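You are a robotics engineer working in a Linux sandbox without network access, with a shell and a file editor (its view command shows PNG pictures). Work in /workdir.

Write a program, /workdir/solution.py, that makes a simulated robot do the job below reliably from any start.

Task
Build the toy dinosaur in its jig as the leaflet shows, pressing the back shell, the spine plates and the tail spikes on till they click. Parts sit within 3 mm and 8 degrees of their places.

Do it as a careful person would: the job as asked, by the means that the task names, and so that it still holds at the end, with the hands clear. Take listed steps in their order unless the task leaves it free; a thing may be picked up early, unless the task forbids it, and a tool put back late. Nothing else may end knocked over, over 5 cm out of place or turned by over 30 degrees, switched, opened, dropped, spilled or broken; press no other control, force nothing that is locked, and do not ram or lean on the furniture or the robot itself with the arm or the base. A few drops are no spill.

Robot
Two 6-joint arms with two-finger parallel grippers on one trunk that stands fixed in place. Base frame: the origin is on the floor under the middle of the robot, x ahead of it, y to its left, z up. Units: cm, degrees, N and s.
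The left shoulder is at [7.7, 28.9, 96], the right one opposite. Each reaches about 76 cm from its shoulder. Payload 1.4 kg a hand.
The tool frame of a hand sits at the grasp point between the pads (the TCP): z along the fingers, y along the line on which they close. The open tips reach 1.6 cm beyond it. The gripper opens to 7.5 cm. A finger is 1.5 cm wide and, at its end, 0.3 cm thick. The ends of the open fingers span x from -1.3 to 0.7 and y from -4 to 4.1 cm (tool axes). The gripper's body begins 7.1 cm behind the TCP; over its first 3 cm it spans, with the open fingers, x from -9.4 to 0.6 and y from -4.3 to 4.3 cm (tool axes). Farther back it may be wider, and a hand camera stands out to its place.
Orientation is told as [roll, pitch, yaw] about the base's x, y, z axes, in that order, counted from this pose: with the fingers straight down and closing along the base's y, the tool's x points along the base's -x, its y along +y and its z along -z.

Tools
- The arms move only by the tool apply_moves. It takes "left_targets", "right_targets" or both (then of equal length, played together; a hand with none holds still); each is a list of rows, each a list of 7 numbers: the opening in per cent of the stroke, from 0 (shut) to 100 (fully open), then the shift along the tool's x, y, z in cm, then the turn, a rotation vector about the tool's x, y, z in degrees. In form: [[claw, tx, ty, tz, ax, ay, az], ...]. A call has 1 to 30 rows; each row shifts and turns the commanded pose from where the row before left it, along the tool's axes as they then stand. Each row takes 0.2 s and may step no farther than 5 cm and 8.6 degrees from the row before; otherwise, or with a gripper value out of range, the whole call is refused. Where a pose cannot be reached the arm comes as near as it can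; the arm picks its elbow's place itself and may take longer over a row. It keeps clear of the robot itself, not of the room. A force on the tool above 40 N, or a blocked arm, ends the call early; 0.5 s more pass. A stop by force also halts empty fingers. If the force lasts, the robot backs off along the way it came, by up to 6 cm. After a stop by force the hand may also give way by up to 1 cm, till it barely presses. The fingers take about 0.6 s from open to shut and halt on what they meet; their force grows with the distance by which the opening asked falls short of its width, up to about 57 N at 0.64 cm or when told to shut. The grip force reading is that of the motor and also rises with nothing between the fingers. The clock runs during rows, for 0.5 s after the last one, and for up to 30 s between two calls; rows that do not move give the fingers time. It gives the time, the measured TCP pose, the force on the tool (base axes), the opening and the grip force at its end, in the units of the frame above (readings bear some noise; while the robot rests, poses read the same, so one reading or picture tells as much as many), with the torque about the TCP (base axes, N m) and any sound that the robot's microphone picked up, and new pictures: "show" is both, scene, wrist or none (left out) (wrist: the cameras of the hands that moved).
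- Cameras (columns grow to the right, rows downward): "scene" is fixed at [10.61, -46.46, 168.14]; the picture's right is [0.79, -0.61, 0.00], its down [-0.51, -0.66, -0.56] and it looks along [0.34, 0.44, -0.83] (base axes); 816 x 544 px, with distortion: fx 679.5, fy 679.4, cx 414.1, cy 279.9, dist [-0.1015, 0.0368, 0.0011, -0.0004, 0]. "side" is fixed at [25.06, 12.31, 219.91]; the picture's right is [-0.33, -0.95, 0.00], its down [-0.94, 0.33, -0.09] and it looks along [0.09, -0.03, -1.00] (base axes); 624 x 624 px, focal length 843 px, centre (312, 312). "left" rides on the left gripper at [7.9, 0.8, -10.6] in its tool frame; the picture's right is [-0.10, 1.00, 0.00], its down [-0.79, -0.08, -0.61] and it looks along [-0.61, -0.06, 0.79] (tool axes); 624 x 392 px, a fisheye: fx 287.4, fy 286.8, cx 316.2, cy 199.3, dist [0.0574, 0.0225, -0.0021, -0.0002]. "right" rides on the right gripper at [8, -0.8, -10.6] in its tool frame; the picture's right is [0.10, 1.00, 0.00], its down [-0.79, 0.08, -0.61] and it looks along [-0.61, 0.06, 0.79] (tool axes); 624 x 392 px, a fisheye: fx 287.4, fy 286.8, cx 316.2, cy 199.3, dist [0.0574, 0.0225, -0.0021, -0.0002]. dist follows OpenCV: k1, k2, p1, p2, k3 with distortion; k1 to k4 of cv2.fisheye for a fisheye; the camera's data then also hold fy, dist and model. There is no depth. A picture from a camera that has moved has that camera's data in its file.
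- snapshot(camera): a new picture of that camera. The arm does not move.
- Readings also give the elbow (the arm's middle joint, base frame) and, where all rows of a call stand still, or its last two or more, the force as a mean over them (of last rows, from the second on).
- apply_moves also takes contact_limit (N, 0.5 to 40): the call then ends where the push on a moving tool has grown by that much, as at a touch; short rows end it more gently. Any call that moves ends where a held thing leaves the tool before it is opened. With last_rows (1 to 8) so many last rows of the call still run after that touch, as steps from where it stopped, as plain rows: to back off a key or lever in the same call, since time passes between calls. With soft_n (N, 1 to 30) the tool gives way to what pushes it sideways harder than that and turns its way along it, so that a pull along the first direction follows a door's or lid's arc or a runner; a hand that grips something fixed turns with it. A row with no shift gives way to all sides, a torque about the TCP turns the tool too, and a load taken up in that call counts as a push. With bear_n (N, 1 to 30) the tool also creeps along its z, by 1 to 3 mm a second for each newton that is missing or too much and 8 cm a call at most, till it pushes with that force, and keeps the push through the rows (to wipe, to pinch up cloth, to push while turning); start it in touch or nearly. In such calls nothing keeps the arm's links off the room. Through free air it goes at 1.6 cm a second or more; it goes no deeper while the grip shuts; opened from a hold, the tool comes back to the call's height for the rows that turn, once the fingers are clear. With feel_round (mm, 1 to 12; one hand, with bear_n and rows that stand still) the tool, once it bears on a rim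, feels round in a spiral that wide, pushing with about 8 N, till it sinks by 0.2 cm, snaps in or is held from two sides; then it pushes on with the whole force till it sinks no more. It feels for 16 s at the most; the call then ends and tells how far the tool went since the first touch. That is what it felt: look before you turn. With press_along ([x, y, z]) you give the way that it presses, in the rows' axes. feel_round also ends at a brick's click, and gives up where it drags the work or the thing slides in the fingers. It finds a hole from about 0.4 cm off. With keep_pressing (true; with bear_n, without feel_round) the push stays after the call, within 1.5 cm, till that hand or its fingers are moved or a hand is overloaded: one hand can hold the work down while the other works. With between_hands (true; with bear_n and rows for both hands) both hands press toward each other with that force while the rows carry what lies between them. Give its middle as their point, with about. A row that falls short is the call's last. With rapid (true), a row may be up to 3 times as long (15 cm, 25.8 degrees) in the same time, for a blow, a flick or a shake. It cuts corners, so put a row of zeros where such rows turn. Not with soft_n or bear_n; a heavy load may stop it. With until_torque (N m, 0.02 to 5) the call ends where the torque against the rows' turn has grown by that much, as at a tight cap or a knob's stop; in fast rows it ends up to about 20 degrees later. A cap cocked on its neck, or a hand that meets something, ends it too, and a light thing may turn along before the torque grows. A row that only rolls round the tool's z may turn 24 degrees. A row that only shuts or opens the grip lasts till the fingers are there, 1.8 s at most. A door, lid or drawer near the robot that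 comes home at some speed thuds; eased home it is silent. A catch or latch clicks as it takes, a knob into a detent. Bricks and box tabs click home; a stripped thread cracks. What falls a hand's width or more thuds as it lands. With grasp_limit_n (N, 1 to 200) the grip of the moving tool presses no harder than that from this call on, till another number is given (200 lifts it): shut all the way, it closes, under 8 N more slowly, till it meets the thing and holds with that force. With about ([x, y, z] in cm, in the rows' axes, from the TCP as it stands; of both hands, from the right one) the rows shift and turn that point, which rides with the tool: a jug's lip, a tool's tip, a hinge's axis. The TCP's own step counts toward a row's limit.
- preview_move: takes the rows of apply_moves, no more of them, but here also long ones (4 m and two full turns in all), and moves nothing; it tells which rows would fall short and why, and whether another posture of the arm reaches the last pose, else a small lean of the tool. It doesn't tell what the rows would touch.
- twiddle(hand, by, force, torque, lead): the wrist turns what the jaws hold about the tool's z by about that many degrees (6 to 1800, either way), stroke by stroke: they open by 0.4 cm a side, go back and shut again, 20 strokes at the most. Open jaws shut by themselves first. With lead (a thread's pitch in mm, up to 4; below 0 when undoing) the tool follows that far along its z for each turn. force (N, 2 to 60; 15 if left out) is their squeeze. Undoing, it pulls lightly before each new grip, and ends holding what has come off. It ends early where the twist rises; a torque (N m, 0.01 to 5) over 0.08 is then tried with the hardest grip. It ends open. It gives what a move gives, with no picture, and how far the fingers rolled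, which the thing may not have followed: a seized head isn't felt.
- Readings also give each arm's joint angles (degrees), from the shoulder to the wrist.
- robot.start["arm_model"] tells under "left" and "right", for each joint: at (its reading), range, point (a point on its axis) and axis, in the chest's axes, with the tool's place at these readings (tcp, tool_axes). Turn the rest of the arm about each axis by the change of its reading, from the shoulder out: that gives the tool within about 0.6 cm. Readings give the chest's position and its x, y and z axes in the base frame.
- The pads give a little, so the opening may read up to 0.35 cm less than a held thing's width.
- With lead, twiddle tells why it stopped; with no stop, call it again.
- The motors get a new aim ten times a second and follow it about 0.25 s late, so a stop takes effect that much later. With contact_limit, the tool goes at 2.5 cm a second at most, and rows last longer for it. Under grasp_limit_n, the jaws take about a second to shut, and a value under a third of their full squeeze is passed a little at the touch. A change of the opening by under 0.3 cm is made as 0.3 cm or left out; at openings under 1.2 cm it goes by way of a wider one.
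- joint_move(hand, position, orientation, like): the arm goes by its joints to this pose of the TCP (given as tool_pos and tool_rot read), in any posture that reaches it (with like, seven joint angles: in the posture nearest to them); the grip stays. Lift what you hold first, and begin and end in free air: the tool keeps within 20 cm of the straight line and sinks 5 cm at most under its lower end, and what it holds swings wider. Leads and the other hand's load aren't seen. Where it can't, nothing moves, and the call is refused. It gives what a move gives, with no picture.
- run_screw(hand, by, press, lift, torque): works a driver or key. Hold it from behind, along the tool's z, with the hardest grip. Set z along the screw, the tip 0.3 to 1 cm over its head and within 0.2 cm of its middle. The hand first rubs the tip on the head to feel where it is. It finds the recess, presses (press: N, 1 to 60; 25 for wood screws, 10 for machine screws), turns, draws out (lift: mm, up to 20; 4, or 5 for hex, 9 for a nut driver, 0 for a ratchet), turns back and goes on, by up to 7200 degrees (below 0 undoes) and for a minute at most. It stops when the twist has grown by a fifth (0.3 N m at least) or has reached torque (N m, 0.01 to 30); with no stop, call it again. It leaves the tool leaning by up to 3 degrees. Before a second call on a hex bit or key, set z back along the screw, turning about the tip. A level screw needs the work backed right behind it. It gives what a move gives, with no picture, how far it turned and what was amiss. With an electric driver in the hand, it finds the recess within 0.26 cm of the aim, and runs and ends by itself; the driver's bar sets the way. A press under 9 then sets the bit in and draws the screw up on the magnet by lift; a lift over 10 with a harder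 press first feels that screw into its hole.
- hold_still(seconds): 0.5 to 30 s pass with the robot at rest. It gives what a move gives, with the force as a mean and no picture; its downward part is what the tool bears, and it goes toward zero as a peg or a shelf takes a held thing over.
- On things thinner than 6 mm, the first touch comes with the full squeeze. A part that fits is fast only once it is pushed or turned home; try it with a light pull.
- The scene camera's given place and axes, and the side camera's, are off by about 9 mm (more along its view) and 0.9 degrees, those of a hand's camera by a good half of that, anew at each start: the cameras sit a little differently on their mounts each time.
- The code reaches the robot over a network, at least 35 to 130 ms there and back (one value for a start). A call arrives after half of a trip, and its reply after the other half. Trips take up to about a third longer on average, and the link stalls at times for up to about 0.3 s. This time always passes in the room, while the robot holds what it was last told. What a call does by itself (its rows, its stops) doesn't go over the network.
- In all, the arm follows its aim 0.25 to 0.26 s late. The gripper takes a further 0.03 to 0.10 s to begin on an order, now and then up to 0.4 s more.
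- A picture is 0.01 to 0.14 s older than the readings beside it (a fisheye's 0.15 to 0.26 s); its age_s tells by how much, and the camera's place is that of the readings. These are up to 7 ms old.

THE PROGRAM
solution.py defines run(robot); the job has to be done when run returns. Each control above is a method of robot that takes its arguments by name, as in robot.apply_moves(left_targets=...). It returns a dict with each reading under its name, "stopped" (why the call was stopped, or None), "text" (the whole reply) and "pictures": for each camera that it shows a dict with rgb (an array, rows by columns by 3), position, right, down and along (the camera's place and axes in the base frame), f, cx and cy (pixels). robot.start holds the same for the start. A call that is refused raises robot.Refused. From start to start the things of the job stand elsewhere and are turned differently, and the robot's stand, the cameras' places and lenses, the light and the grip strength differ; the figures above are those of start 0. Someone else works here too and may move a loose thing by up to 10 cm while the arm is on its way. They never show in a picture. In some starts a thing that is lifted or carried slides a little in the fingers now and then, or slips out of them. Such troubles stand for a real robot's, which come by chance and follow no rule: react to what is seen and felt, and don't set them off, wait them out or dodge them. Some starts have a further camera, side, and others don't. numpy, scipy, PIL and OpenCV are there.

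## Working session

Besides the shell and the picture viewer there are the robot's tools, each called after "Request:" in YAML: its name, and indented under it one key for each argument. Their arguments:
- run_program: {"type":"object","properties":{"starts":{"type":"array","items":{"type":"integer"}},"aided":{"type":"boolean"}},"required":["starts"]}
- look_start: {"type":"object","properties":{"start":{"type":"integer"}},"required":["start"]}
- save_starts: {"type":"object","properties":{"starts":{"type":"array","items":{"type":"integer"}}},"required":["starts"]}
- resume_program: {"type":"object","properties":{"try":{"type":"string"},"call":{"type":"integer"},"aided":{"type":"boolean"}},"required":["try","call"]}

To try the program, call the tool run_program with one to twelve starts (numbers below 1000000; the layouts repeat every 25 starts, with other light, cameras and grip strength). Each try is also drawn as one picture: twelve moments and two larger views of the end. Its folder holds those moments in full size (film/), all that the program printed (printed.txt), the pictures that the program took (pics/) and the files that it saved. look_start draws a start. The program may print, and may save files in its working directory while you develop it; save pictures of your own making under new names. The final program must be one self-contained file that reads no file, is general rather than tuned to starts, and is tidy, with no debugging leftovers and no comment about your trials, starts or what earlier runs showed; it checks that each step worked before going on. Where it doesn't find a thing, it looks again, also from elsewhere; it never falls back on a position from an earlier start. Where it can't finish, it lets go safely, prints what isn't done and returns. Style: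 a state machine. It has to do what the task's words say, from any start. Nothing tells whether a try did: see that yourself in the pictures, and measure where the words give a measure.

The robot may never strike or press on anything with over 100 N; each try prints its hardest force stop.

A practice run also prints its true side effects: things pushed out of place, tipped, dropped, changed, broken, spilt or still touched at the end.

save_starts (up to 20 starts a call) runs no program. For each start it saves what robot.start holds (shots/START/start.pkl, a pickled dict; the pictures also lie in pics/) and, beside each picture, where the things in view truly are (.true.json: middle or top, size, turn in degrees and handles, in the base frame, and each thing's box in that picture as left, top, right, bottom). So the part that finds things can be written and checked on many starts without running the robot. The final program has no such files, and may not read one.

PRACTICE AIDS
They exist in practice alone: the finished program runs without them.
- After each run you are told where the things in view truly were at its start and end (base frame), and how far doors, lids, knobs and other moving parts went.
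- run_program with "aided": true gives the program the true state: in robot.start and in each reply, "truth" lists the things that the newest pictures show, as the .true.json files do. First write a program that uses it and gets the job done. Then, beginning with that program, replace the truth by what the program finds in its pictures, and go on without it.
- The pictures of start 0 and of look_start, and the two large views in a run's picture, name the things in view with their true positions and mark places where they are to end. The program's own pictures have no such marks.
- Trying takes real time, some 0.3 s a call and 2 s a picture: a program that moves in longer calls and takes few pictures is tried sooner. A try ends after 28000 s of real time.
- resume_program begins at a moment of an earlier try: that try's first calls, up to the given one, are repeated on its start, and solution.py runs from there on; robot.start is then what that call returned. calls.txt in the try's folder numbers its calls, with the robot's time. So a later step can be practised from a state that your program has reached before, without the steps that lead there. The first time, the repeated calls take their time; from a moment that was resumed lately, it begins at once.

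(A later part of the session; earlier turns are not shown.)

```bash
cd /workdir && wc -l src/*.py && cat build.sh && ls ex dev
```

```text
   198 src/a_geometry.py
    50 src/b0_paints.py
   229 src/b1_models.py
    55 src/b2_leaflet.py
   266 src/c_fitting.py
    89 src/d_kinematics.py
   252 src/e_arm.py
   150 src/f_routes.py
   200 src/g_scene.py
   132 src/h_finding.py
   265 src/i_planning.py
   347 src/j_skills.py
   180 src/k_builder.py
  2413 total
cd /workdir; cat src/*.py > solution.py; [ -n "$1" ] && cat "$@" >> solution.py; python3 -c "import ast;ast.parse(open('/workdir/solution.py').read())"; wc -l solution.py
dev:
P_back.pkl
P_belly.pkl
P_head.pkl
P_leg.pkl
P_spike.pkl
P_tail.pkl
an1.py
an10.py
an11.py
an12.py
an13.py
an2.py
an3.py
an4.py
an5.py
an6.py
an7.py
an8.py
an9.py
ba.py
beam.pkl
beam.py
beam2.py
blk.py
c_plot.py
c_samples.py
c_samples2.py
cal1.pkl
cal1.py
cal2.py
crop.py
dbg1.py
dbg2.py
dbg3.py
dbg4.py
dbg5.py
dbg6.py
ed.py
ent.py
ev.py
finger1.pkl
h16.pkl
leaf.py
leaf2.py
leaf3.py
leaf4.py
leaf5.py
leafviews.pkl
lib.py
m_finger.py
m_parts.py
m_static.py
mkscenes.py
ov.py
plan1.txt
plan2.txt
plot.py
reach1.py
rep.py
room1.py
room2.py
room3.py
samples.pkl
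samples2.pkl
scene25.pkl
scene26.pkl
scene27.pkl
scene28.pkl
scene29.pkl
scene30.pkl
scene31.pkl
scene32.pkl
scene33.pkl
scene34.pkl
scene37.pkl
scene38.pkl
scene45.pkl
scene46.pkl
scene47.pkl
static1.pkl
static2.pkl
statics.py
surv.py
t_find.py
t_find2.py
t_grasp.py
t_jig.py
t_leaf.py
t_plan.py
t_poke.py
t_reach.py
t_why.py
trk.py
truth.py
txt.py
zoom.py

ex:
a0.py
e1.py
e2.py
e3.py
e4.py
e5.py
e6.py
exp1.py
exp2.py
exp3.py
exp4.py
exp5.py
exp6.py
exp7.py
exp8.py
exp9.py
t0.py
zlog.py
```

```bash
cd /workdir && cat src/i_planning.py
```

```text
# ---------------------------------------------------------------- grasps and plans

# Per kind of part, the ways to pinch it: (centre, closing axis, width, spots of the pad, penalty).
# A spot of the pad is given by its x and its distance from the fingertip.
DEEP, SHALLOW = [(-0.1, 0.65)], [(0, 0.35)]
CORNERS = [(0.5, 0.2), (-0.5, 0.2)]
PINCHES = {
    "belly": [((x, 0, -0.6), Y, 5.4, DEEP, 0.15 * abs(x)) for x in (0, -1.5, 1.5)],
    "back": [((x, 0, 0.7), Y, 5.35, [(-0.1, 0.45)], 0.2 * abs(x)) for x in (0, -1, 1, -2.5, 2.5)],
    "leg": [((0.885, 0, 4.2), Y, 2.58, DEEP, 0), ((0.51, 0, 4.4), X, 2.52, SHALLOW, 0.5),
            *(((0.84, 0, 3.0), rotation(Z * angle) @ X, width, DEEP, 2.0)
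              for angle, width in ((0, 1.7), (30, 2.0), (-30, 2.0), (90, 2.3)))],
    "head": [((2.9, 0, 1.3), Y, 1.95, DEEP, 0), ((1.2, 0, 1.3), Y, 2.2, DEEP, 0.4),
             ((4.9, 0, 1.12), Y, 2.14, SHALLOW, 0.8), ((4.6, 0, 1.12), Z, 2.2, DEEP, 2.0)],
    "tail": [((3.0, 0, 1.1), Y, 2.1, DEEP, 0), ((5.2, 0, 0.9), Y, 1.85, DEEP, 0.4),
             ((8.4, 0, 0.95), Y, 3.19, SHALLOW, 0.8), ((8.4, 0, 0.72), Z, 1.45, DEEP, 2.0)],
    "spike": [((0, 0, 0.82), Y, 1.2, [(0, 0.2)], -0.2)],
    **{kind: [((0, 0, 1.05), Y, 0.5, DEEP, 0), ((0, 0, 0.466 * high[2]), X, 2 * high[0], SHALLOW + CORNERS, 1.5)]
       for kind in PLATES for high in [SHAPES[kind].bounds[1]]}}
# Pinches that will do only for moving a part to a better spot.
ROUGH_PINCHES = {
    "belly": [((x, 0, -0.6), Y, 5.4, DEEP, 1) for x in (-4.3, 4.3)],
    "back": [((x, 0, 0.7), Y, 5.3, [(-0.1, 0.45)], 1) for x in (-4.3, 4.3)],
    "leg": [((0.85, 0, z), rotation(Z * angle) @ X, 2.0, SHALLOW, 0.5) for z in (0.6, 1.8) for angle in (0, 45, 90, 135)]
    + [((0.6, 0, 2.85), Z, 5.7, SHALLOW, 1)],
    "head": [((6.3, 0, 0.95), Y, 1.85, SHALLOW, 1), ((1.0, 0, 1.4), Z, 2.7, DEEP, 2), ((3.2, 0, 1.25), Z, 1.85, DEEP, 1.5)],
    "tail": [((1.0, 0, 1.3), Y, 2.3, DEEP, 1), ((10.6, 0, 0.9), Y, 3.19, SHALLOW, 1), ((3.0, 0, 1.1), Z, 2.2, DEEP, 1.5)],
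    "spike": [((0, 0, 0.97), Z, 3.21, SHALLOW, 0.5), ((0, 0, 1.3), Y, 1.0, SHALLOW, 1), ((0, 0, 0.2), Y, 1.2, SHALLOW, 0.3)],
    **{kind: [((0, 0, (high[2] - 0.7) / 2), Z, high[2] + 0.7, CORNERS, 1)]
       for kind in PLATES for high in [SHAPES[kind].bounds[1]]}}
FINGER_GAP = 0.45
HOVER = 2.5
REGRASP_COST = 4.0
# Who takes a part and how, and where it goes. If that is a site, the pose is relative to the site.
Move = collections.namedtuple("Move", "cost part arm grasp site pose")


class Grasp:
    """The tool's pose in a part's frame, and the width of the part there. A rough grasp may shift the part."""

    def __init__(self, frame, width, penalty=0.0, rough=False):
        self.frame, self.width, self.penalty, self.rough = frame, width, penalty, rough
        self.opening = min(max(width + 2 * FINGER_GAP, 1.5), STROKE)


def pinching(centre, axis, spots, tilts):
    """The poses of the tool, at each tilt about the closing axis, that put a spot of the pads on a centre."""
    approach = unit(np.cross(np.cross(axis, -Z if abs(axis[2]) < 0.9 else X), axis))
    for (x, bite), y, tilt in itertools.product(spots, (axis, -axis), tilts):
        z = rotation(axis * tilt) @ approach
        yield pose(centre, np.c_[np.cross(y, z), y, z]) @ pose((-x, 0, bite - FINGERTIP)), bite


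@functools.cache
def grasps_of(kind):
    found = []
    for centre, axis, width, spots, penalty in PINCHES[kind]:
        finger = FINGER_POINTS + Y * width / 2
        points = np.vstack([finger, finger * [1, -1, 1], PALM_POINTS])
        for frame, bite in pinching(centre, axis, spots, np.arange(0, 360, 7.5)):
            if SHAPES[kind].clearance(carry(frame, points), 0).min() > -0.13:
                if width < 1.5 and frame[2, 2] < 0:
                    lowest = carry(frame, finger)[:, 2].min()
                    frame = shifted(frame, Z * max((0.15 if kind == "spike" else 0.4) - lowest, 0))
                found.append(Grasp(frame, width, penalty + 2 * max(0.3 - bite, 0)))
    return found


def rough_grasps(part):
    """Grasps of a lying part whose closing axis is askew, so that the part turns as the fingers shut."""
    found, ground = [], carry(part.pose, part.shape.corners)[:, 2].min()
    for centre, axis, width, spots, penalty in PINCHES[part.name] + ROUGH_PINCHES[part.name]:
        centre, lengthwise, axis = carry(part.pose, centre), width > 2.8 and abs(axis[2]) > 0.9, part.pose[:3, :3] @ axis
        yaws = (0, -12, 12) if lengthwise else (0, -16, 16, -32, 32)
        for yaw, skew in itertools.product(yaws, (0, -11, 11, -22, 22)):
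            closing = rotation(Z * (heading(axis) + yaw)) @ rotation(Y * skew) @ X
            askew = min(angle_between(closing, axis), angle_between(closing, -axis))
            if askew < 40:
                span = width + 0.45 * (width * (1 / np.cos(np.radians(askew)) - 1) + 1.5 * np.tan(np.radians(abs(yaw))))
                tips = np.vstack(mirrored([(PAD_EDGE, span / 2 + FINGER_GAP + 0.36, FINGERTIP)]))
                for tool, bite in pinching(centre, closing, spots, range(-50, 51, 10)):
                    lift = max(ground + 0.1 - carry(tool, tips)[:, 2].min(), 0)
                    if lift < bite + 0.1:
                        found.append(Grasp(inverse(part.pose) @ shifted(tool, Z * lift), span,
                                           penalty + (askew / 22) ** 2 + 4 * lift + 0.5, rough=True))
    return found


def pokes_of(kind):
    """The poses of the shut fingers, in a part's frame, in which their tips rest on its top, across any slot there."""
    top = pose(Z * SHAPES[kind].bounds[1, 2])
    return [Grasp(top @ turned(Z * yaw) @ turned(Y * pitch) @ DOWN @ pose(-Z * FINGERTIP), 0)
            for yaw, pitch in itertools.product(range(0, 360, 15), range(-30, 31, 10))
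            if kind != "back" or 45 <= yaw % 180 <= 135]


def way_up(tool):
    """The steepest way out that lies in the plane of the pads."""
    return unit(Z - tool[2, 1] * tool[:3, 1])


def sunk_depth(part, frame, tool):
    """How far the fingertips reach below the top of the part."""
    return carry(frame, part.shape.corners)[:, 2].max() - carry(tool, FINGER_POINTS)[:, 2].min()


def hover_height(part, frame, grasp, site):
    """How far above its place the hand stands clear, with or without the part."""
    return max(sunk_depth(part, frame, frame @ grasp.frame), 0 if site is None else ENTRIES[part.name].clear) + HOVER


def thinned(items, most):
    return items[::1 + len(items) // most]


class Planner:
    """Finds the hand and the grasp that take a part to a site, by way of other places if need be.

    Costs come as tables with a row per arm and a column per grasp; inf marks what can't be done.
    """

    def __init__(self, scene, arms, part, grasps):
        self.scene, self.arms, self.part, self.grasps = scene, arms, part, grasps

    def costs(self, frame, site=None, among=True, most_skew=25):
        """The cost of holding the part at a pose."""
        tools = frame @ np.array([grasp.frame for grasp in self.grasps])
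        lean = np.degrees(np.arccos(np.clip(-tools[:, 2, 2], -1, 1)))
        skew = np.degrees(np.arcsin(np.abs(tools[:, 2, 1]) - 1e-9))
        allowed = among & np.tile((lean < 62) & (skew < most_skew), (2, 1))
        costs = np.where(allowed, (lean / 45) ** 2 + (2 * skew / most_skew) ** 2, np.inf)
        bodies = self.scene.bodies(self.part) + [Body(self.part.shape, frame)]
        for arm, cost in zip(self.arms, costs):
            for height in (0, 1):
                live = np.nonzero(np.isfinite(cost))[0]
                if len(live):
                    frames = tools[live]
                    for tool, k in zip(frames, live if height else []):
                        tool[:3, 3] += way_up(tool) * hover_height(self.part, frame, self.grasps[k], site)
                    cost[live] += reach(arm, frames, self.scene)[1] * (1.5 - height)
            for k in np.nonzero(np.isfinite(cost))[0]:
                cost[k] += self.grasps[k].penalty + self.tightness(arm, tools[k], self.grasps[k], bodies)
        return costs

    def tightness(self, arm, tool, grasp, bodies):
        """The cost of the little room that the hand has at a grasp and on the way out of it."""
        points, needs = hand_points(arm, grasp.opening)
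        lifts = way_up(tool) * np.array([0, 0.6, 1.3, 2.2, 3.4, 5])[:, None, None]
        gap = room(carry(tool, points) + lifts, needs, bodies, 0.35).min()
        if gap < -0.04:
            return np.inf
        shut = carry(tool, hand_points(arm, grasp.width * (grasp.width > 1))[0]) + lifts[:3]
        others = room(shut, needs, [body for body in bodies[:-1] if body.name != "mat"], 0.6).min()
        return np.inf if others < 0.03 else 2 * (1 - gap / 0.35) ** 2 + 5 * (1 - others / 0.6) ** 2

    def poses_in(self, site):
        turns = [turned(Z * yaw) for yaw in range(0, 360, 15)] if self.part.name == "spike" else twins(self.part.name)
        return [site.pose @ turn for turn in turns]

    def on_mat(self, attitude, near, margin):
        """The poses of the part, turned about the vertical from an attitude, on free spots of the mat, nearest first."""
        shape = self.part.shape
        lying = pose(rot=attitude) @ pose(-shape.centre)
        lying = shifted(lying, -Z * carry(lying, shape.corners)[:, 2].min())
        spots = np.array(list(itertools.product((-13, -10.5, -2, 4, 10), range(-44, 36, 4), [0])))
        found, others = [], [body for body in self.scene.bodies(self.part) if body.name != "mat"]
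        for spot in spots[np.argsort(np.linalg.norm(spots - near, axis=1))]:
            frames = np.array([pose(spot, rotation(Z * yaw)) @ lying for yaw in range(0, 360, 30)])
            skins = carry(frames, shape.skin[::3])
            inside = (skins[..., :2] - margin > MAT_EDGES[::2]) & (skins[..., :2] + margin < MAT_EDGES[1::2])
            found += list(frames[inside.all((1, 2)) & (room(skins, np.zeros(1), others, margin, -np.inf) >= margin)])
        return found

    def stops(self, target):
        """(site, pose) of the places where the part may be set down the right way up, the nearest first."""
        if self.part.name in PLATES:
            spare = [site for site in self.scene.sites if site.takes(self.part.name) and site.kind != self.part.name]
            return [(site, frame) for site in spare for frame in self.poses_in(site)]
        upright = rotation(turn_onto(RESTS[self.part.name][0], -Z))
        return [(None, frame) for frame in self.on_mat(upright, (self.part.centre + 2 * target.pose[:3, 3]) / 3, 1.0)]

    def move(self, costs, site, frame, more=0.0):
        arm, grasp = np.unravel_index(np.argmin(costs), costs.shape)
        return Move(costs.min() + more, self.part, self.arms[arm], self.grasps[grasp], site,
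                    frame if site is None else inverse(site.pose) @ frame)

    def ends(self, target):
        """The cost of holding the part in the target, for each of its poses there."""
        return np.array([self.costs(frame, target) for frame in self.poses_in(target)])

    def plan(self, target, start, ends, direct=True):
        """The first move of the cheapest way with one stop at most, given the cost of taking the part up."""
        end = ends.min(0)
        best = cheapest(self.move(start + costs, target, frame, 0 if direct else np.inf)
                        for costs, frame in zip(ends, self.poses_in(target)))
        if best.cost > start.min() + end.min() + REGRASP_COST + 1:
            among, tried = (start < start.min() + 3) | (end < end.min() + 3), 0
            for site, frame in self.stops(target):
                costs = self.costs(frame, site, among)
                best = cheapest([best, self.move(start + costs, site, frame, (costs + end).min() + REGRASP_COST)])
                tried += 1 if np.isfinite(best.cost) else 0.1
                if tried > 40:
                    break
        return best

    def mover(self, start):
        """A planner for the handiest few grasps, rough ones too, and the cost of taking the part up by them."""
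        grasps = self.grasps
        if self.part.site is None and all(arm.held is None for arm in self.arms):
            rough = Planner(self.scene, self.arms, self.part, rough_grasps(self.part))
            grasps, start = grasps + rough.grasps, np.hstack([start, rough.costs(self.part.pose)])
        best = np.unique(np.argsort(start, axis=1)[:, :12])
        return Planner(self.scene, self.arms, self.part, [grasps[k] for k in best]), start[:, best]

    def detour(self, target, start, ends):
        """The move to a place from which there is a plan; failing that, one that tips the part toward upright."""
        mover, start = self.mover(start)
        if not np.isfinite(start).any():
            return mover.move(start, None, self.part.pose)
        stops, onward = thinned(self.stops(target), 60), ends.min(0)
        tables = [self.costs(frame, site) for site, frame in stops]
        for costs in tables:
            onward = np.minimum(onward, costs + (costs + ends.min(0)).min() + REGRASP_COST)
        if self.part.site is None:
            stops = [(None, frame) for frame in self.on_mat(self.part.pose[:3, :3], target.pose[:3, 3], 2.0)[:480]]
        moves = [mover.move(start + np.inf, None, self.part.pose)]
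        for site, frame in stops[::5 if len(stops) > 120 else 1]:
            costs = start + mover.costs(frame, site, np.isfinite(start))
            if np.isfinite(costs).any():
                rest = (self.costs(frame, site, np.isfinite(onward)) + onward).min()
                moves.append(mover.move(costs, site, frame, rest + REGRASP_COST))
        best = cheapest(moves)
        return best if np.isfinite(best.cost) else mover.tumble(start)

    def tumble(self, start):
        """The move that lets the part go just over the mat, as nearly upright as the hand can turn it."""
        attitude, moves = self.part.pose[:3, :3], [self.move(start + np.inf, None, self.part.pose)]
        turn = turn_onto(attitude @ RESTS[self.part.name][0], -Z)
        for angle in range(int(min(length(turn), 100)), -10, -10):
            for frame in self.on_mat(rotation(unit(turn) * angle) @ attitude, np.zeros(3), 2.0)[:300:7]:
                for height in (0.2, 0.8):
                    costs = start + self.costs(shifted(frame, Z * height), None, np.isfinite(start), 55)
                    moves.append(self.move(costs, None, shifted(frame, Z * height), 3 * height + 50))
            if np.isfinite(cheapest(moves).cost):
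                break
        return cheapest(moves)


def cheapest(moves):
    return min(moves, key=lambda move: move.cost)


def next_move(scene, arms, parts, target):
    """The first move toward filling a site with one of these parts. Its cost is inf if there is none."""
    planners = [Planner(scene, arms, part, grasps_of(part.name)) for part in parts]
    ends = planners[0].ends(target)
    starts = [(planner, planner.costs(planner.part.pose, planner.part.site)) for planner in planners]
    starts.sort(key=lambda pair: min((pair[1] + ends).min(), pair[1].min() + REGRASP_COST + 10))
    for method, (planner, start) in itertools.product((Planner.plan, Planner.detour), starts):
        move = method(planner, target, start, ends)
        if np.isfinite(move.cost):
            break
    return move
```

```bash
cd /workdir && cat src/j_skills.py
```

```text
# ---------------------------------------------------------------- skills

# Where the tries at a site begin, ahead and across of where it is seen.
FEELERS = np.array([(-0.08, 0), (-0.28, 0), (-0.12, 0), (-0.15, 0.16), (-0.15, -0.16), (-0.4, 0), (0.1, 0)])
LIGHT_PUSH = 2.5
PRESSES = np.array([7, 13, 17, 20, 23, 26, 29, 32])
STALL = 0.35  # how far the command may run on without a tool that is not held up


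class Mishap(Exception):
    """Something did not go as planned."""


class Stuck(Mishap):
    """A part can't be placed the way it is held."""


class Hand:
    """The things that one arm does with parts, each checked by eye or by feel."""

    def __init__(self, arm, scene):
        self.arm, self.scene = arm, scene
        self.grip_width = self.glimpse = None
        self.lead = np.zeros(3)
        self.trace = []  # dev

    def check(self, arrived):
        arm, part = self.arm, self.arm.held
        if part is not None and arm.width < min(0.5 * self.grip_width, self.grip_width - 0.15):
            arm.held = None
            self.scene.forget(part)
            raise Mishap(f"the {part.name} slipped out")
        if not arrived:
            raise Mishap(arm.reply["stopped"] or "the arm found no way")

    def travel(self, angles):
        self.check(travel(self.arm, angles, self.scene))

    def approach(self, goal):
        angles, miss = self.arm.calibration.solve(goal)
        if miss > 0.1 or room_from_robot(self.arm, angles[None])[0] < 0:
            raise Stuck("the place is out of reach")
        self.travel(angles)

    def slide(self, goal, stride=1.2):
        """Goes straight to a pose in short steps, each of which corrects the last."""
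        start, self.lead = self.arm.pose, np.zeros(3)
        count = int(length(twist_between(start, goal)[:3]) / stride) + 1
        for k in range(count):
            self.check(self.arm.step(blend(start, goal, (k + 1) / count)))

    def settle(self, goal, across, upward=0.15, point=(0, 0, 0), tries=6):
        """Steps to the goal till a point of the tool lies this near to where it should."""
        for _ in range(tries):
            miss = twist_between(self.arm.pose, goal, point)
            if length(miss[:2]) < across and abs(miss[2]) < upward and length(miss[3:]) < 1:
                return
            self.check(self.arm.step(goal))

    def creep(self, shift, fix, point):
        """Takes a small step down, and notes how far the command has run on without the tool."""
        arm, before = self.arm, self.arm.pose
        self.check(arm.creep(np.r_[shift, 0, 0, 0], fix, point))
        moved = twist_between(before, arm.pose, point)[:3]
        self.lead += shift + fix[:3] - moved * [1, 1, 2]
        self.lead[2] = min(self.lead[2], 0)
        if self.lead[2] == 0:
            arm.sag = arm.command - arm.angles - arm.drag * JOINT_FRICTION

    def lower(self, goal, across, point=np.zeros(3), way=Z):
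        """Creeps down till a point of the tool is level with its goal. Returns whether nothing stopped it."""
        for _ in range(25):
            miss = twist_between(self.arm.pose, goal, point)
            height = -miss[:3] @ way
            self.trace.append('%.0f,%.0f,%.0f' % tuple(-100 * miss[:3]))  # dev
            if height < 0.04:
                return True
            if -self.lead[2] > STALL * (1.3 if height < 0.35 else 3) or length(self.lead[:2]) > 1.1:
                break
            fix = np.r_[miss[:3] + height * way, 0, 0, miss[5]]
            drop = 0.03 if height < 0.3 and length(fix[:3]) > across else np.clip(0.5 * height, 0.07, 0.5)
            self.creep(-drop * way, 0.6 * fix, point)
        return False

    def touch_down(self, point, depth):
        """Creeps straight down till the tool rests on something, or has sunk this far."""
        start = self.arm.pose
        while -self.lead[2] < STALL and -twist_between(start, self.arm.pose, point)[2] < depth:
            self.creep(-0.12 * Z, np.zeros(6), point)

    def bear_down(self, force, point, depth=1.0):
        """Follows a light push down till the tool sinks no more, or has sunk this far."""
        start = self.arm.pose
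        for _ in range(5):
            before = self.arm.pose
            self.check(self.arm.push(force, point))
            if twist_between(before, self.arm.pose, point)[2] > -0.06 or -twist_between(start, self.arm.pose, point)[2] > depth:
                return

    def rubbing_axes(self, point):
        """The level directions in which the wrist can drag a point of the tool: forward only, and to both sides."""
        across = unit(self.arm.pose[:3, 1] * [1, 1, 0])
        ahead = np.cross(across, Z)
        return np.array([ahead * np.copysign(1, self.arm.jacobian(point)[2] @ self.arm.swinging(ahead, point)), across])

    def feel(self, point):
        """Rubs a point of the tool forward in a zigzag over a rim, till it drops."""
        arm, start, axes = self.arm, self.arm.pose, self.rubbing_axes(point)
        moved, lag = np.zeros(3), 0.12
        for k in range(1, 9):
            goal = np.array([0.055 * k, 0.11 * (-1) ** k]) @ axes
            way = unit((goal - moved) * [1, 1, 0])
            self.check(arm.push(LIGHT_PUSH, point, arm.swinging(goal - moved + lag * way, point)))
            moved = twist_between(start, arm.pose, point)[:3]
            self.trace.append('f%.0f,%.0f,%.0f(%.0f)' % (*(100 * axes @ moved), 100 * moved[2], 100 * lag))  # dev
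            if moved[2] < -0.22:
                break
            lag = np.clip(lag + 0.6 * (goal - moved) @ way, 0, 0.6)

    def rise(self, height):
        self.slide(shifted(self.arm.pose, way_up(self.arm.pose) * height), 1.5)

    def look(self, *parts):
        view = self.scene.look(self.arm, *parts)
        if view.quality < 0.25:
            raise Mishap("the camera can't make out where it is")
        return view

    def study(self, part, least_quality=0.4):
        view = self.look(part)
        if part.quality < least_quality:
            self.scene.forget(part)
            Search(self.scene, [view]).run()
            raise Mishap(f"the {part.name} is not where it should be")
        return view

    def fit_load(self, views, grasp, spread, reaches):
        """The held part's pose in the tool's frame as the views show it, and how well they bear it out."""
        arm, tool = self.arm, self.arm.pose
        part = Part(arm.held.name, tool @ grasp)
        part.prior = (part.pose, stiffness([spread, 0.04, spread], [1, 15 * spread, 1], tool[:3, :3]))
        bodies = self.scene.bodies(arm.held) + gripper(tool, arm.width)
        quality = support(fit([(view, part) for view in views], [part], bodies, reaches, 200))
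        return inverse(tool) @ part.pose, quality

    def load_has_slid(self, view):
        """Whether the hand's own camera sees the held part elsewhere than before. It can't tell just where."""
        glimpse, quality = self.fit_load([view], self.glimpse, 0.2, (12, 6, 3))
        slip = twist_between(self.glimpse, glimpse, self.arm.held.shape.centre)
        note('  held %.2f' % quality, show(slip), 'w', self.arm.width)  # dev
        return length(slip[:3]) > 0.1 or length(slip[3:]) > 4 or quality < 0.25

    def examine_load(self):
        """Has the other hand look from the side at how the part sits in the fingers."""
        arm, other, centre = self.arm, self.arm.partner, self.arm.held.shape.centre
        if not any(travel(other, posture, self.scene) for posture in side_viewpoints(other, self.scene)[:12]):
            note('  NO SIDE VIEW')  # dev
            return
        views = [self.scene.look(other), self.scene.look(arm)]
        self.check(travel(other, parking(other, self.scene), self.scene))
        down = -way_up(arm.pose) @ arm.pose[:3, :3]
        starts = [twisted(arm.grasp, np.r_[drop * down, turn * Y], carry(arm.grasp, centre))
                  for drop in (0, 0.5) for turn in (0, -15, 15)]
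        fits = [self.fit_load(views, start, 0.5, (12, 6, 3)) for start in starts]
        grasp = max(fits, key=lambda pair: pair[1] - 0.003 * length(twist_between(arm.grasp, pair[0])[3:]))[0]
        grasp, quality = self.fit_load(views, grasp, 0.5, (4, 3))
        slip = twist_between(arm.grasp, grasp, ENTRIES[arm.held.name].key)
        note('  EXAMINE', len(views), '%.2f' % quality, show(slip), np.round([q for _, q in fits], 2))  # dev
        slid = length(slip[:3]) > 0.12 or length(slip[3:]) > 4
        if quality > 0.35:
            arm.grasp = blend(arm.grasp, grasp, 1 if slid else 0.4)
        self.glimpse = self.fit_load(views[-1:], arm.grasp, 0.2, (6, 3))[0]
        if quality > 0.35 and (length(slip[:3]) > 0.3 or length(slip[3:]) > 6):
            raise Mishap(f"the {arm.held.name} has slid in the fingers")

    @property
    def hold(self):
        """The grasp that the hand really has."""
        return Grasp(inverse(self.arm.grasp), self.grip_width + 0.1, rough=self.glimpse is None)

    def take(self, part, grasp):
        """Picks a part up."""
        def above(height):
            tool = part.pose @ grasp.frame
            return shifted(tool, way_up(tool) * height)

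        arm, hover = self.arm, hover_height(part, part.pose, grasp, part.site)
        near = max(sunk_depth(part, part.pose, above(0)), 0.8) + 0.5
        arm.grip(grasp.opening)
        self.approach(above(hover))
        if self.scene.review(self.study(part), part):
            raise Mishap("something has been moved")
        self.slide(above(near), 2.0)
        self.settle(above(near), 0.2, 0.3)
        self.trace = []  # dev
        self.lower(above(0.5), 0.3, way=way_up(arm.pose))
        self.study(part, 0.2)
        if not self.lower(above(0), 0.08, way=way_up(arm.pose)) and length(twist_between(above(0), arm.pose)[:3]) > 0.35:
            raise Mishap(f"the fingers don't get round the {part.name}")
        note('  lower', *self.trace)  # dev
        note('  at grasp', show(twist_between(above(0), arm.pose)))  # dev
        if self.lead[2] < -STALL / 2:
            self.relax()
        self.check(arm.grip(0, grasp_limit_n=12 if grasp.rough else 200))
        note('  width', arm.width, 'of', grasp.width, 'force', arm.reply[arm.side + '_grasp_force'])  # dev
        if not max(0.15, grasp.width - (2.0 if grasp.rough else 0.6)) < arm.width < grasp.width + 0.5:
            self.scene.forget(part)
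            raise Mishap(f"the fingers missed the {part.name}")
        view = self.scene.look(arm, part)
        part.move_to(part.pose)
        arm.held, arm.grasp, self.grip_width = part, inverse(arm.pose) @ part.pose, arm.width
        self.glimpse = None if grasp.rough else self.fit_load([view], arm.grasp, 0.2, (6, 3))[0]
        note('  grasp', show(twist_between(inverse(grasp.frame), arm.grasp, part.shape.centre)), '' if grasp.rough else 'glimpse ' + show(twist_between(arm.grasp, self.glimpse, part.shape.centre)))  # dev
        self.rise(1.0)
        self.rise(hover - 1.0)

    def relax(self):
        """Stops pushing, and stays where it is."""
        self.check(self.arm.go([self.arm.angles], 0))

    def let_go(self, frame, site):
        arm, part, grasp = self.arm, self.arm.held, self.hold
        self.relax()
        arm.held = None
        part.move_to(frame if site is None else site.pose, site)
        arm.grip(grasp.opening)
        self.rise(0.6)
        self.rise(hover_height(part, frame, grasp, site) - 0.6)

    def set_down(self, frame):
        """Puts the held part on the mat."""
        def above(height):
            return shifted(frame, Z * height) @ inverse(arm.grasp)

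        arm, part, rough = self.arm, self.arm.held, self.hold.rough
        self.approach(above(hover_height(part, frame, self.hold, None)))
        view = self.scene.look(arm)
        if self.scene.review(view, part):
            raise Mishap("something has been moved")
        if not rough and self.load_has_slid(view):
            self.examine_load()
        self.slide(above(1.0), 1.5)
        self.lower(above(0), 0.3)
        note('  down', show(twist_between(above(0), arm.pose)))  # dev
        self.let_go(frame, None)
        part.lies_flat = True
        if rough or mismatch(part.name, frame, self.scene.nearest_rest(part))[1] > 5:
            self.scene.forget(part)
        else:
            self.study(part)

    def enter(self, site, twin, offset, doubtful):
        """One try at lowering the held part into a site. Returns whether it went in."""
        def above(height, aside=0.0):
            return shifted(site.pose @ pose((aside, 0, height)), shift) @ twin @ inverse(arm.grasp)

        def off_seat():
            return twist_between(site.pose @ twin, arm.pose @ arm.grasp, entry.key)

        arm, entry, shift = self.arm, ENTRIES[self.arm.held.name], np.zeros(3)
        hosts = [] if site.host is None else [site.host.part]
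        self.approach(above(hover_height(arm.held, site.pose @ twin, self.hold, site), entry.aside))
        if self.load_has_slid(self.look(*hosts)) or doubtful:
            self.examine_load()
        key = carry(arm.grasp, entry.key)
        shift = offset @ self.rubbing_axes(key)
        self.slide(above(entry.gates[0] + 1.3, entry.aside), 1.5)
        self.settle(above(entry.gates[0] + 1.0), 0.15, 0.3, key)
        self.lower(above(entry.gates[0] + 0.4), 0.3, key)
        self.look(*hosts)
        self.trace = []  # dev
        if all(self.lower(above(gate), 0.05, key) for gate in entry.gates):
            self.touch_down(key, 0.35)
        self.trace = self.trace[-2:] + ['>', show(off_seat()), '%.0f' % (100 * self.lead[2])]  # dev
        if off_seat()[2] > entry.gates[0] + 0.3:
            note('  enter', *self.trace, 'HIGH')  # dev
            return False
        self.bear_down(LIGHT_PUSH, key, off_seat()[2] + 0.35)
        self.trace.append('b%.0f' % (100 * off_seat()[2]))  # dev
        for _ in entry.gates:
            if off_seat()[2] > entry.inside - 0.05:
                self.feel(key)
                self.bear_down(LIGHT_PUSH, key, off_seat()[2] + 0.35)
        self.trace.append('b%.0f' % (100 * off_seat()[2]))  # dev
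        if 0.15 < off_seat()[2] < entry.gates[-1] - 0.1:
            self.bear_down(2 * LIGHT_PUSH, key, off_seat()[2] + 0.35)
        note('  enter', *self.trace, show(off_seat()), arm.reply[arm.side + '_wrist_force'][2])  # dev
        self.relax()
        self.look()
        note('  seat', show(off_seat()), 'axes', self.rubbing_axes(key)[0].round(1))  # dev
        return -0.3 < off_seat()[2] < entry.inside and length(off_seat()[:2]) < 0.55

    def insert(self, site, twin):
        """Lowers the held part into a site, presses it home if the grasp allows that, and lets go."""
        arm, part = self.arm, self.arm.held
        arm.sounds.clear()
        for count, offset in enumerate(FEELERS if part.name in ("spike", *PLATES) else (FEELERS - FEELERS[0]) * 0.7):
            if self.enter(site, twin, offset, count % 3 == (0 if part.name == "spike" else 2)):
                break
            self.relax()
            self.rise(1.5)
        else:
            raise Stuck(f"the {part.name} does not go in")
        home = site.kind == part.name
        if home and site.snaps:
            home = self.grip_width < 1.5 and self.press(carry(arm.grasp, ENTRIES[part.name].key))
        self.let_go(site.pose @ twin, site)
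        site.done = home
        self.study(part)

    def press(self, point):
        """Presses down harder and harder till something snaps home, and eases off. Returns whether it holds."""
        arm, resting, start, before = self.arm, self.arm.command, self.arm.angles, self.arm.pose
        commands = resting + np.outer(PRESSES, arm.pushing(-Z, point))
        force = 0
        for force, command in zip(PRESSES[room_from_robot(arm, commands) > -0.3], commands):
            if not arm.follow([command] * 2):
                force = 0
                break
            if arm.sounds[-1:] == ["snap"] or length(twist_between(before, arm.pose, point)[:3]) > 0.7 + 0.04 * force:
                break
        note('  press', force, show(twist_between(before, arm.pose, point)), arm.reply[arm.side + '_wrist_force'], arm.sounds)  # dev
        for share in (0.65, 0.35, 0.12, 0) if force else ():
            self.check(arm.follow([resting + arm.angles - start + arm.pushing(-Z * force * share, point)]))
        return arm.sounds[-1:] == ["snap"]

    def press_on(self, part, poke):
        """Presses a part home with the tips of the shut fingers."""
        def above(height):
            return shifted(part.pose @ poke.frame, Z * height)

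        arm = self.arm
        arm.grip(0, grasp_limit_n=200)
        arm.sounds.clear()
        self.approach(above(HOVER))
        self.study(part)
        self.slide(above(1.2))
        point = carry(inverse(poke.frame), Z * part.shape.bounds[1, 2])
        self.lower(above(0.4), 0.1, point)
        self.touch_down(point, 0.8)
        self.bear_down(LIGHT_PUSH, point, 0.3)
        part.site.done = self.press(point)
        self.relax()
        self.rise(HOVER)
        self.study(part)
```

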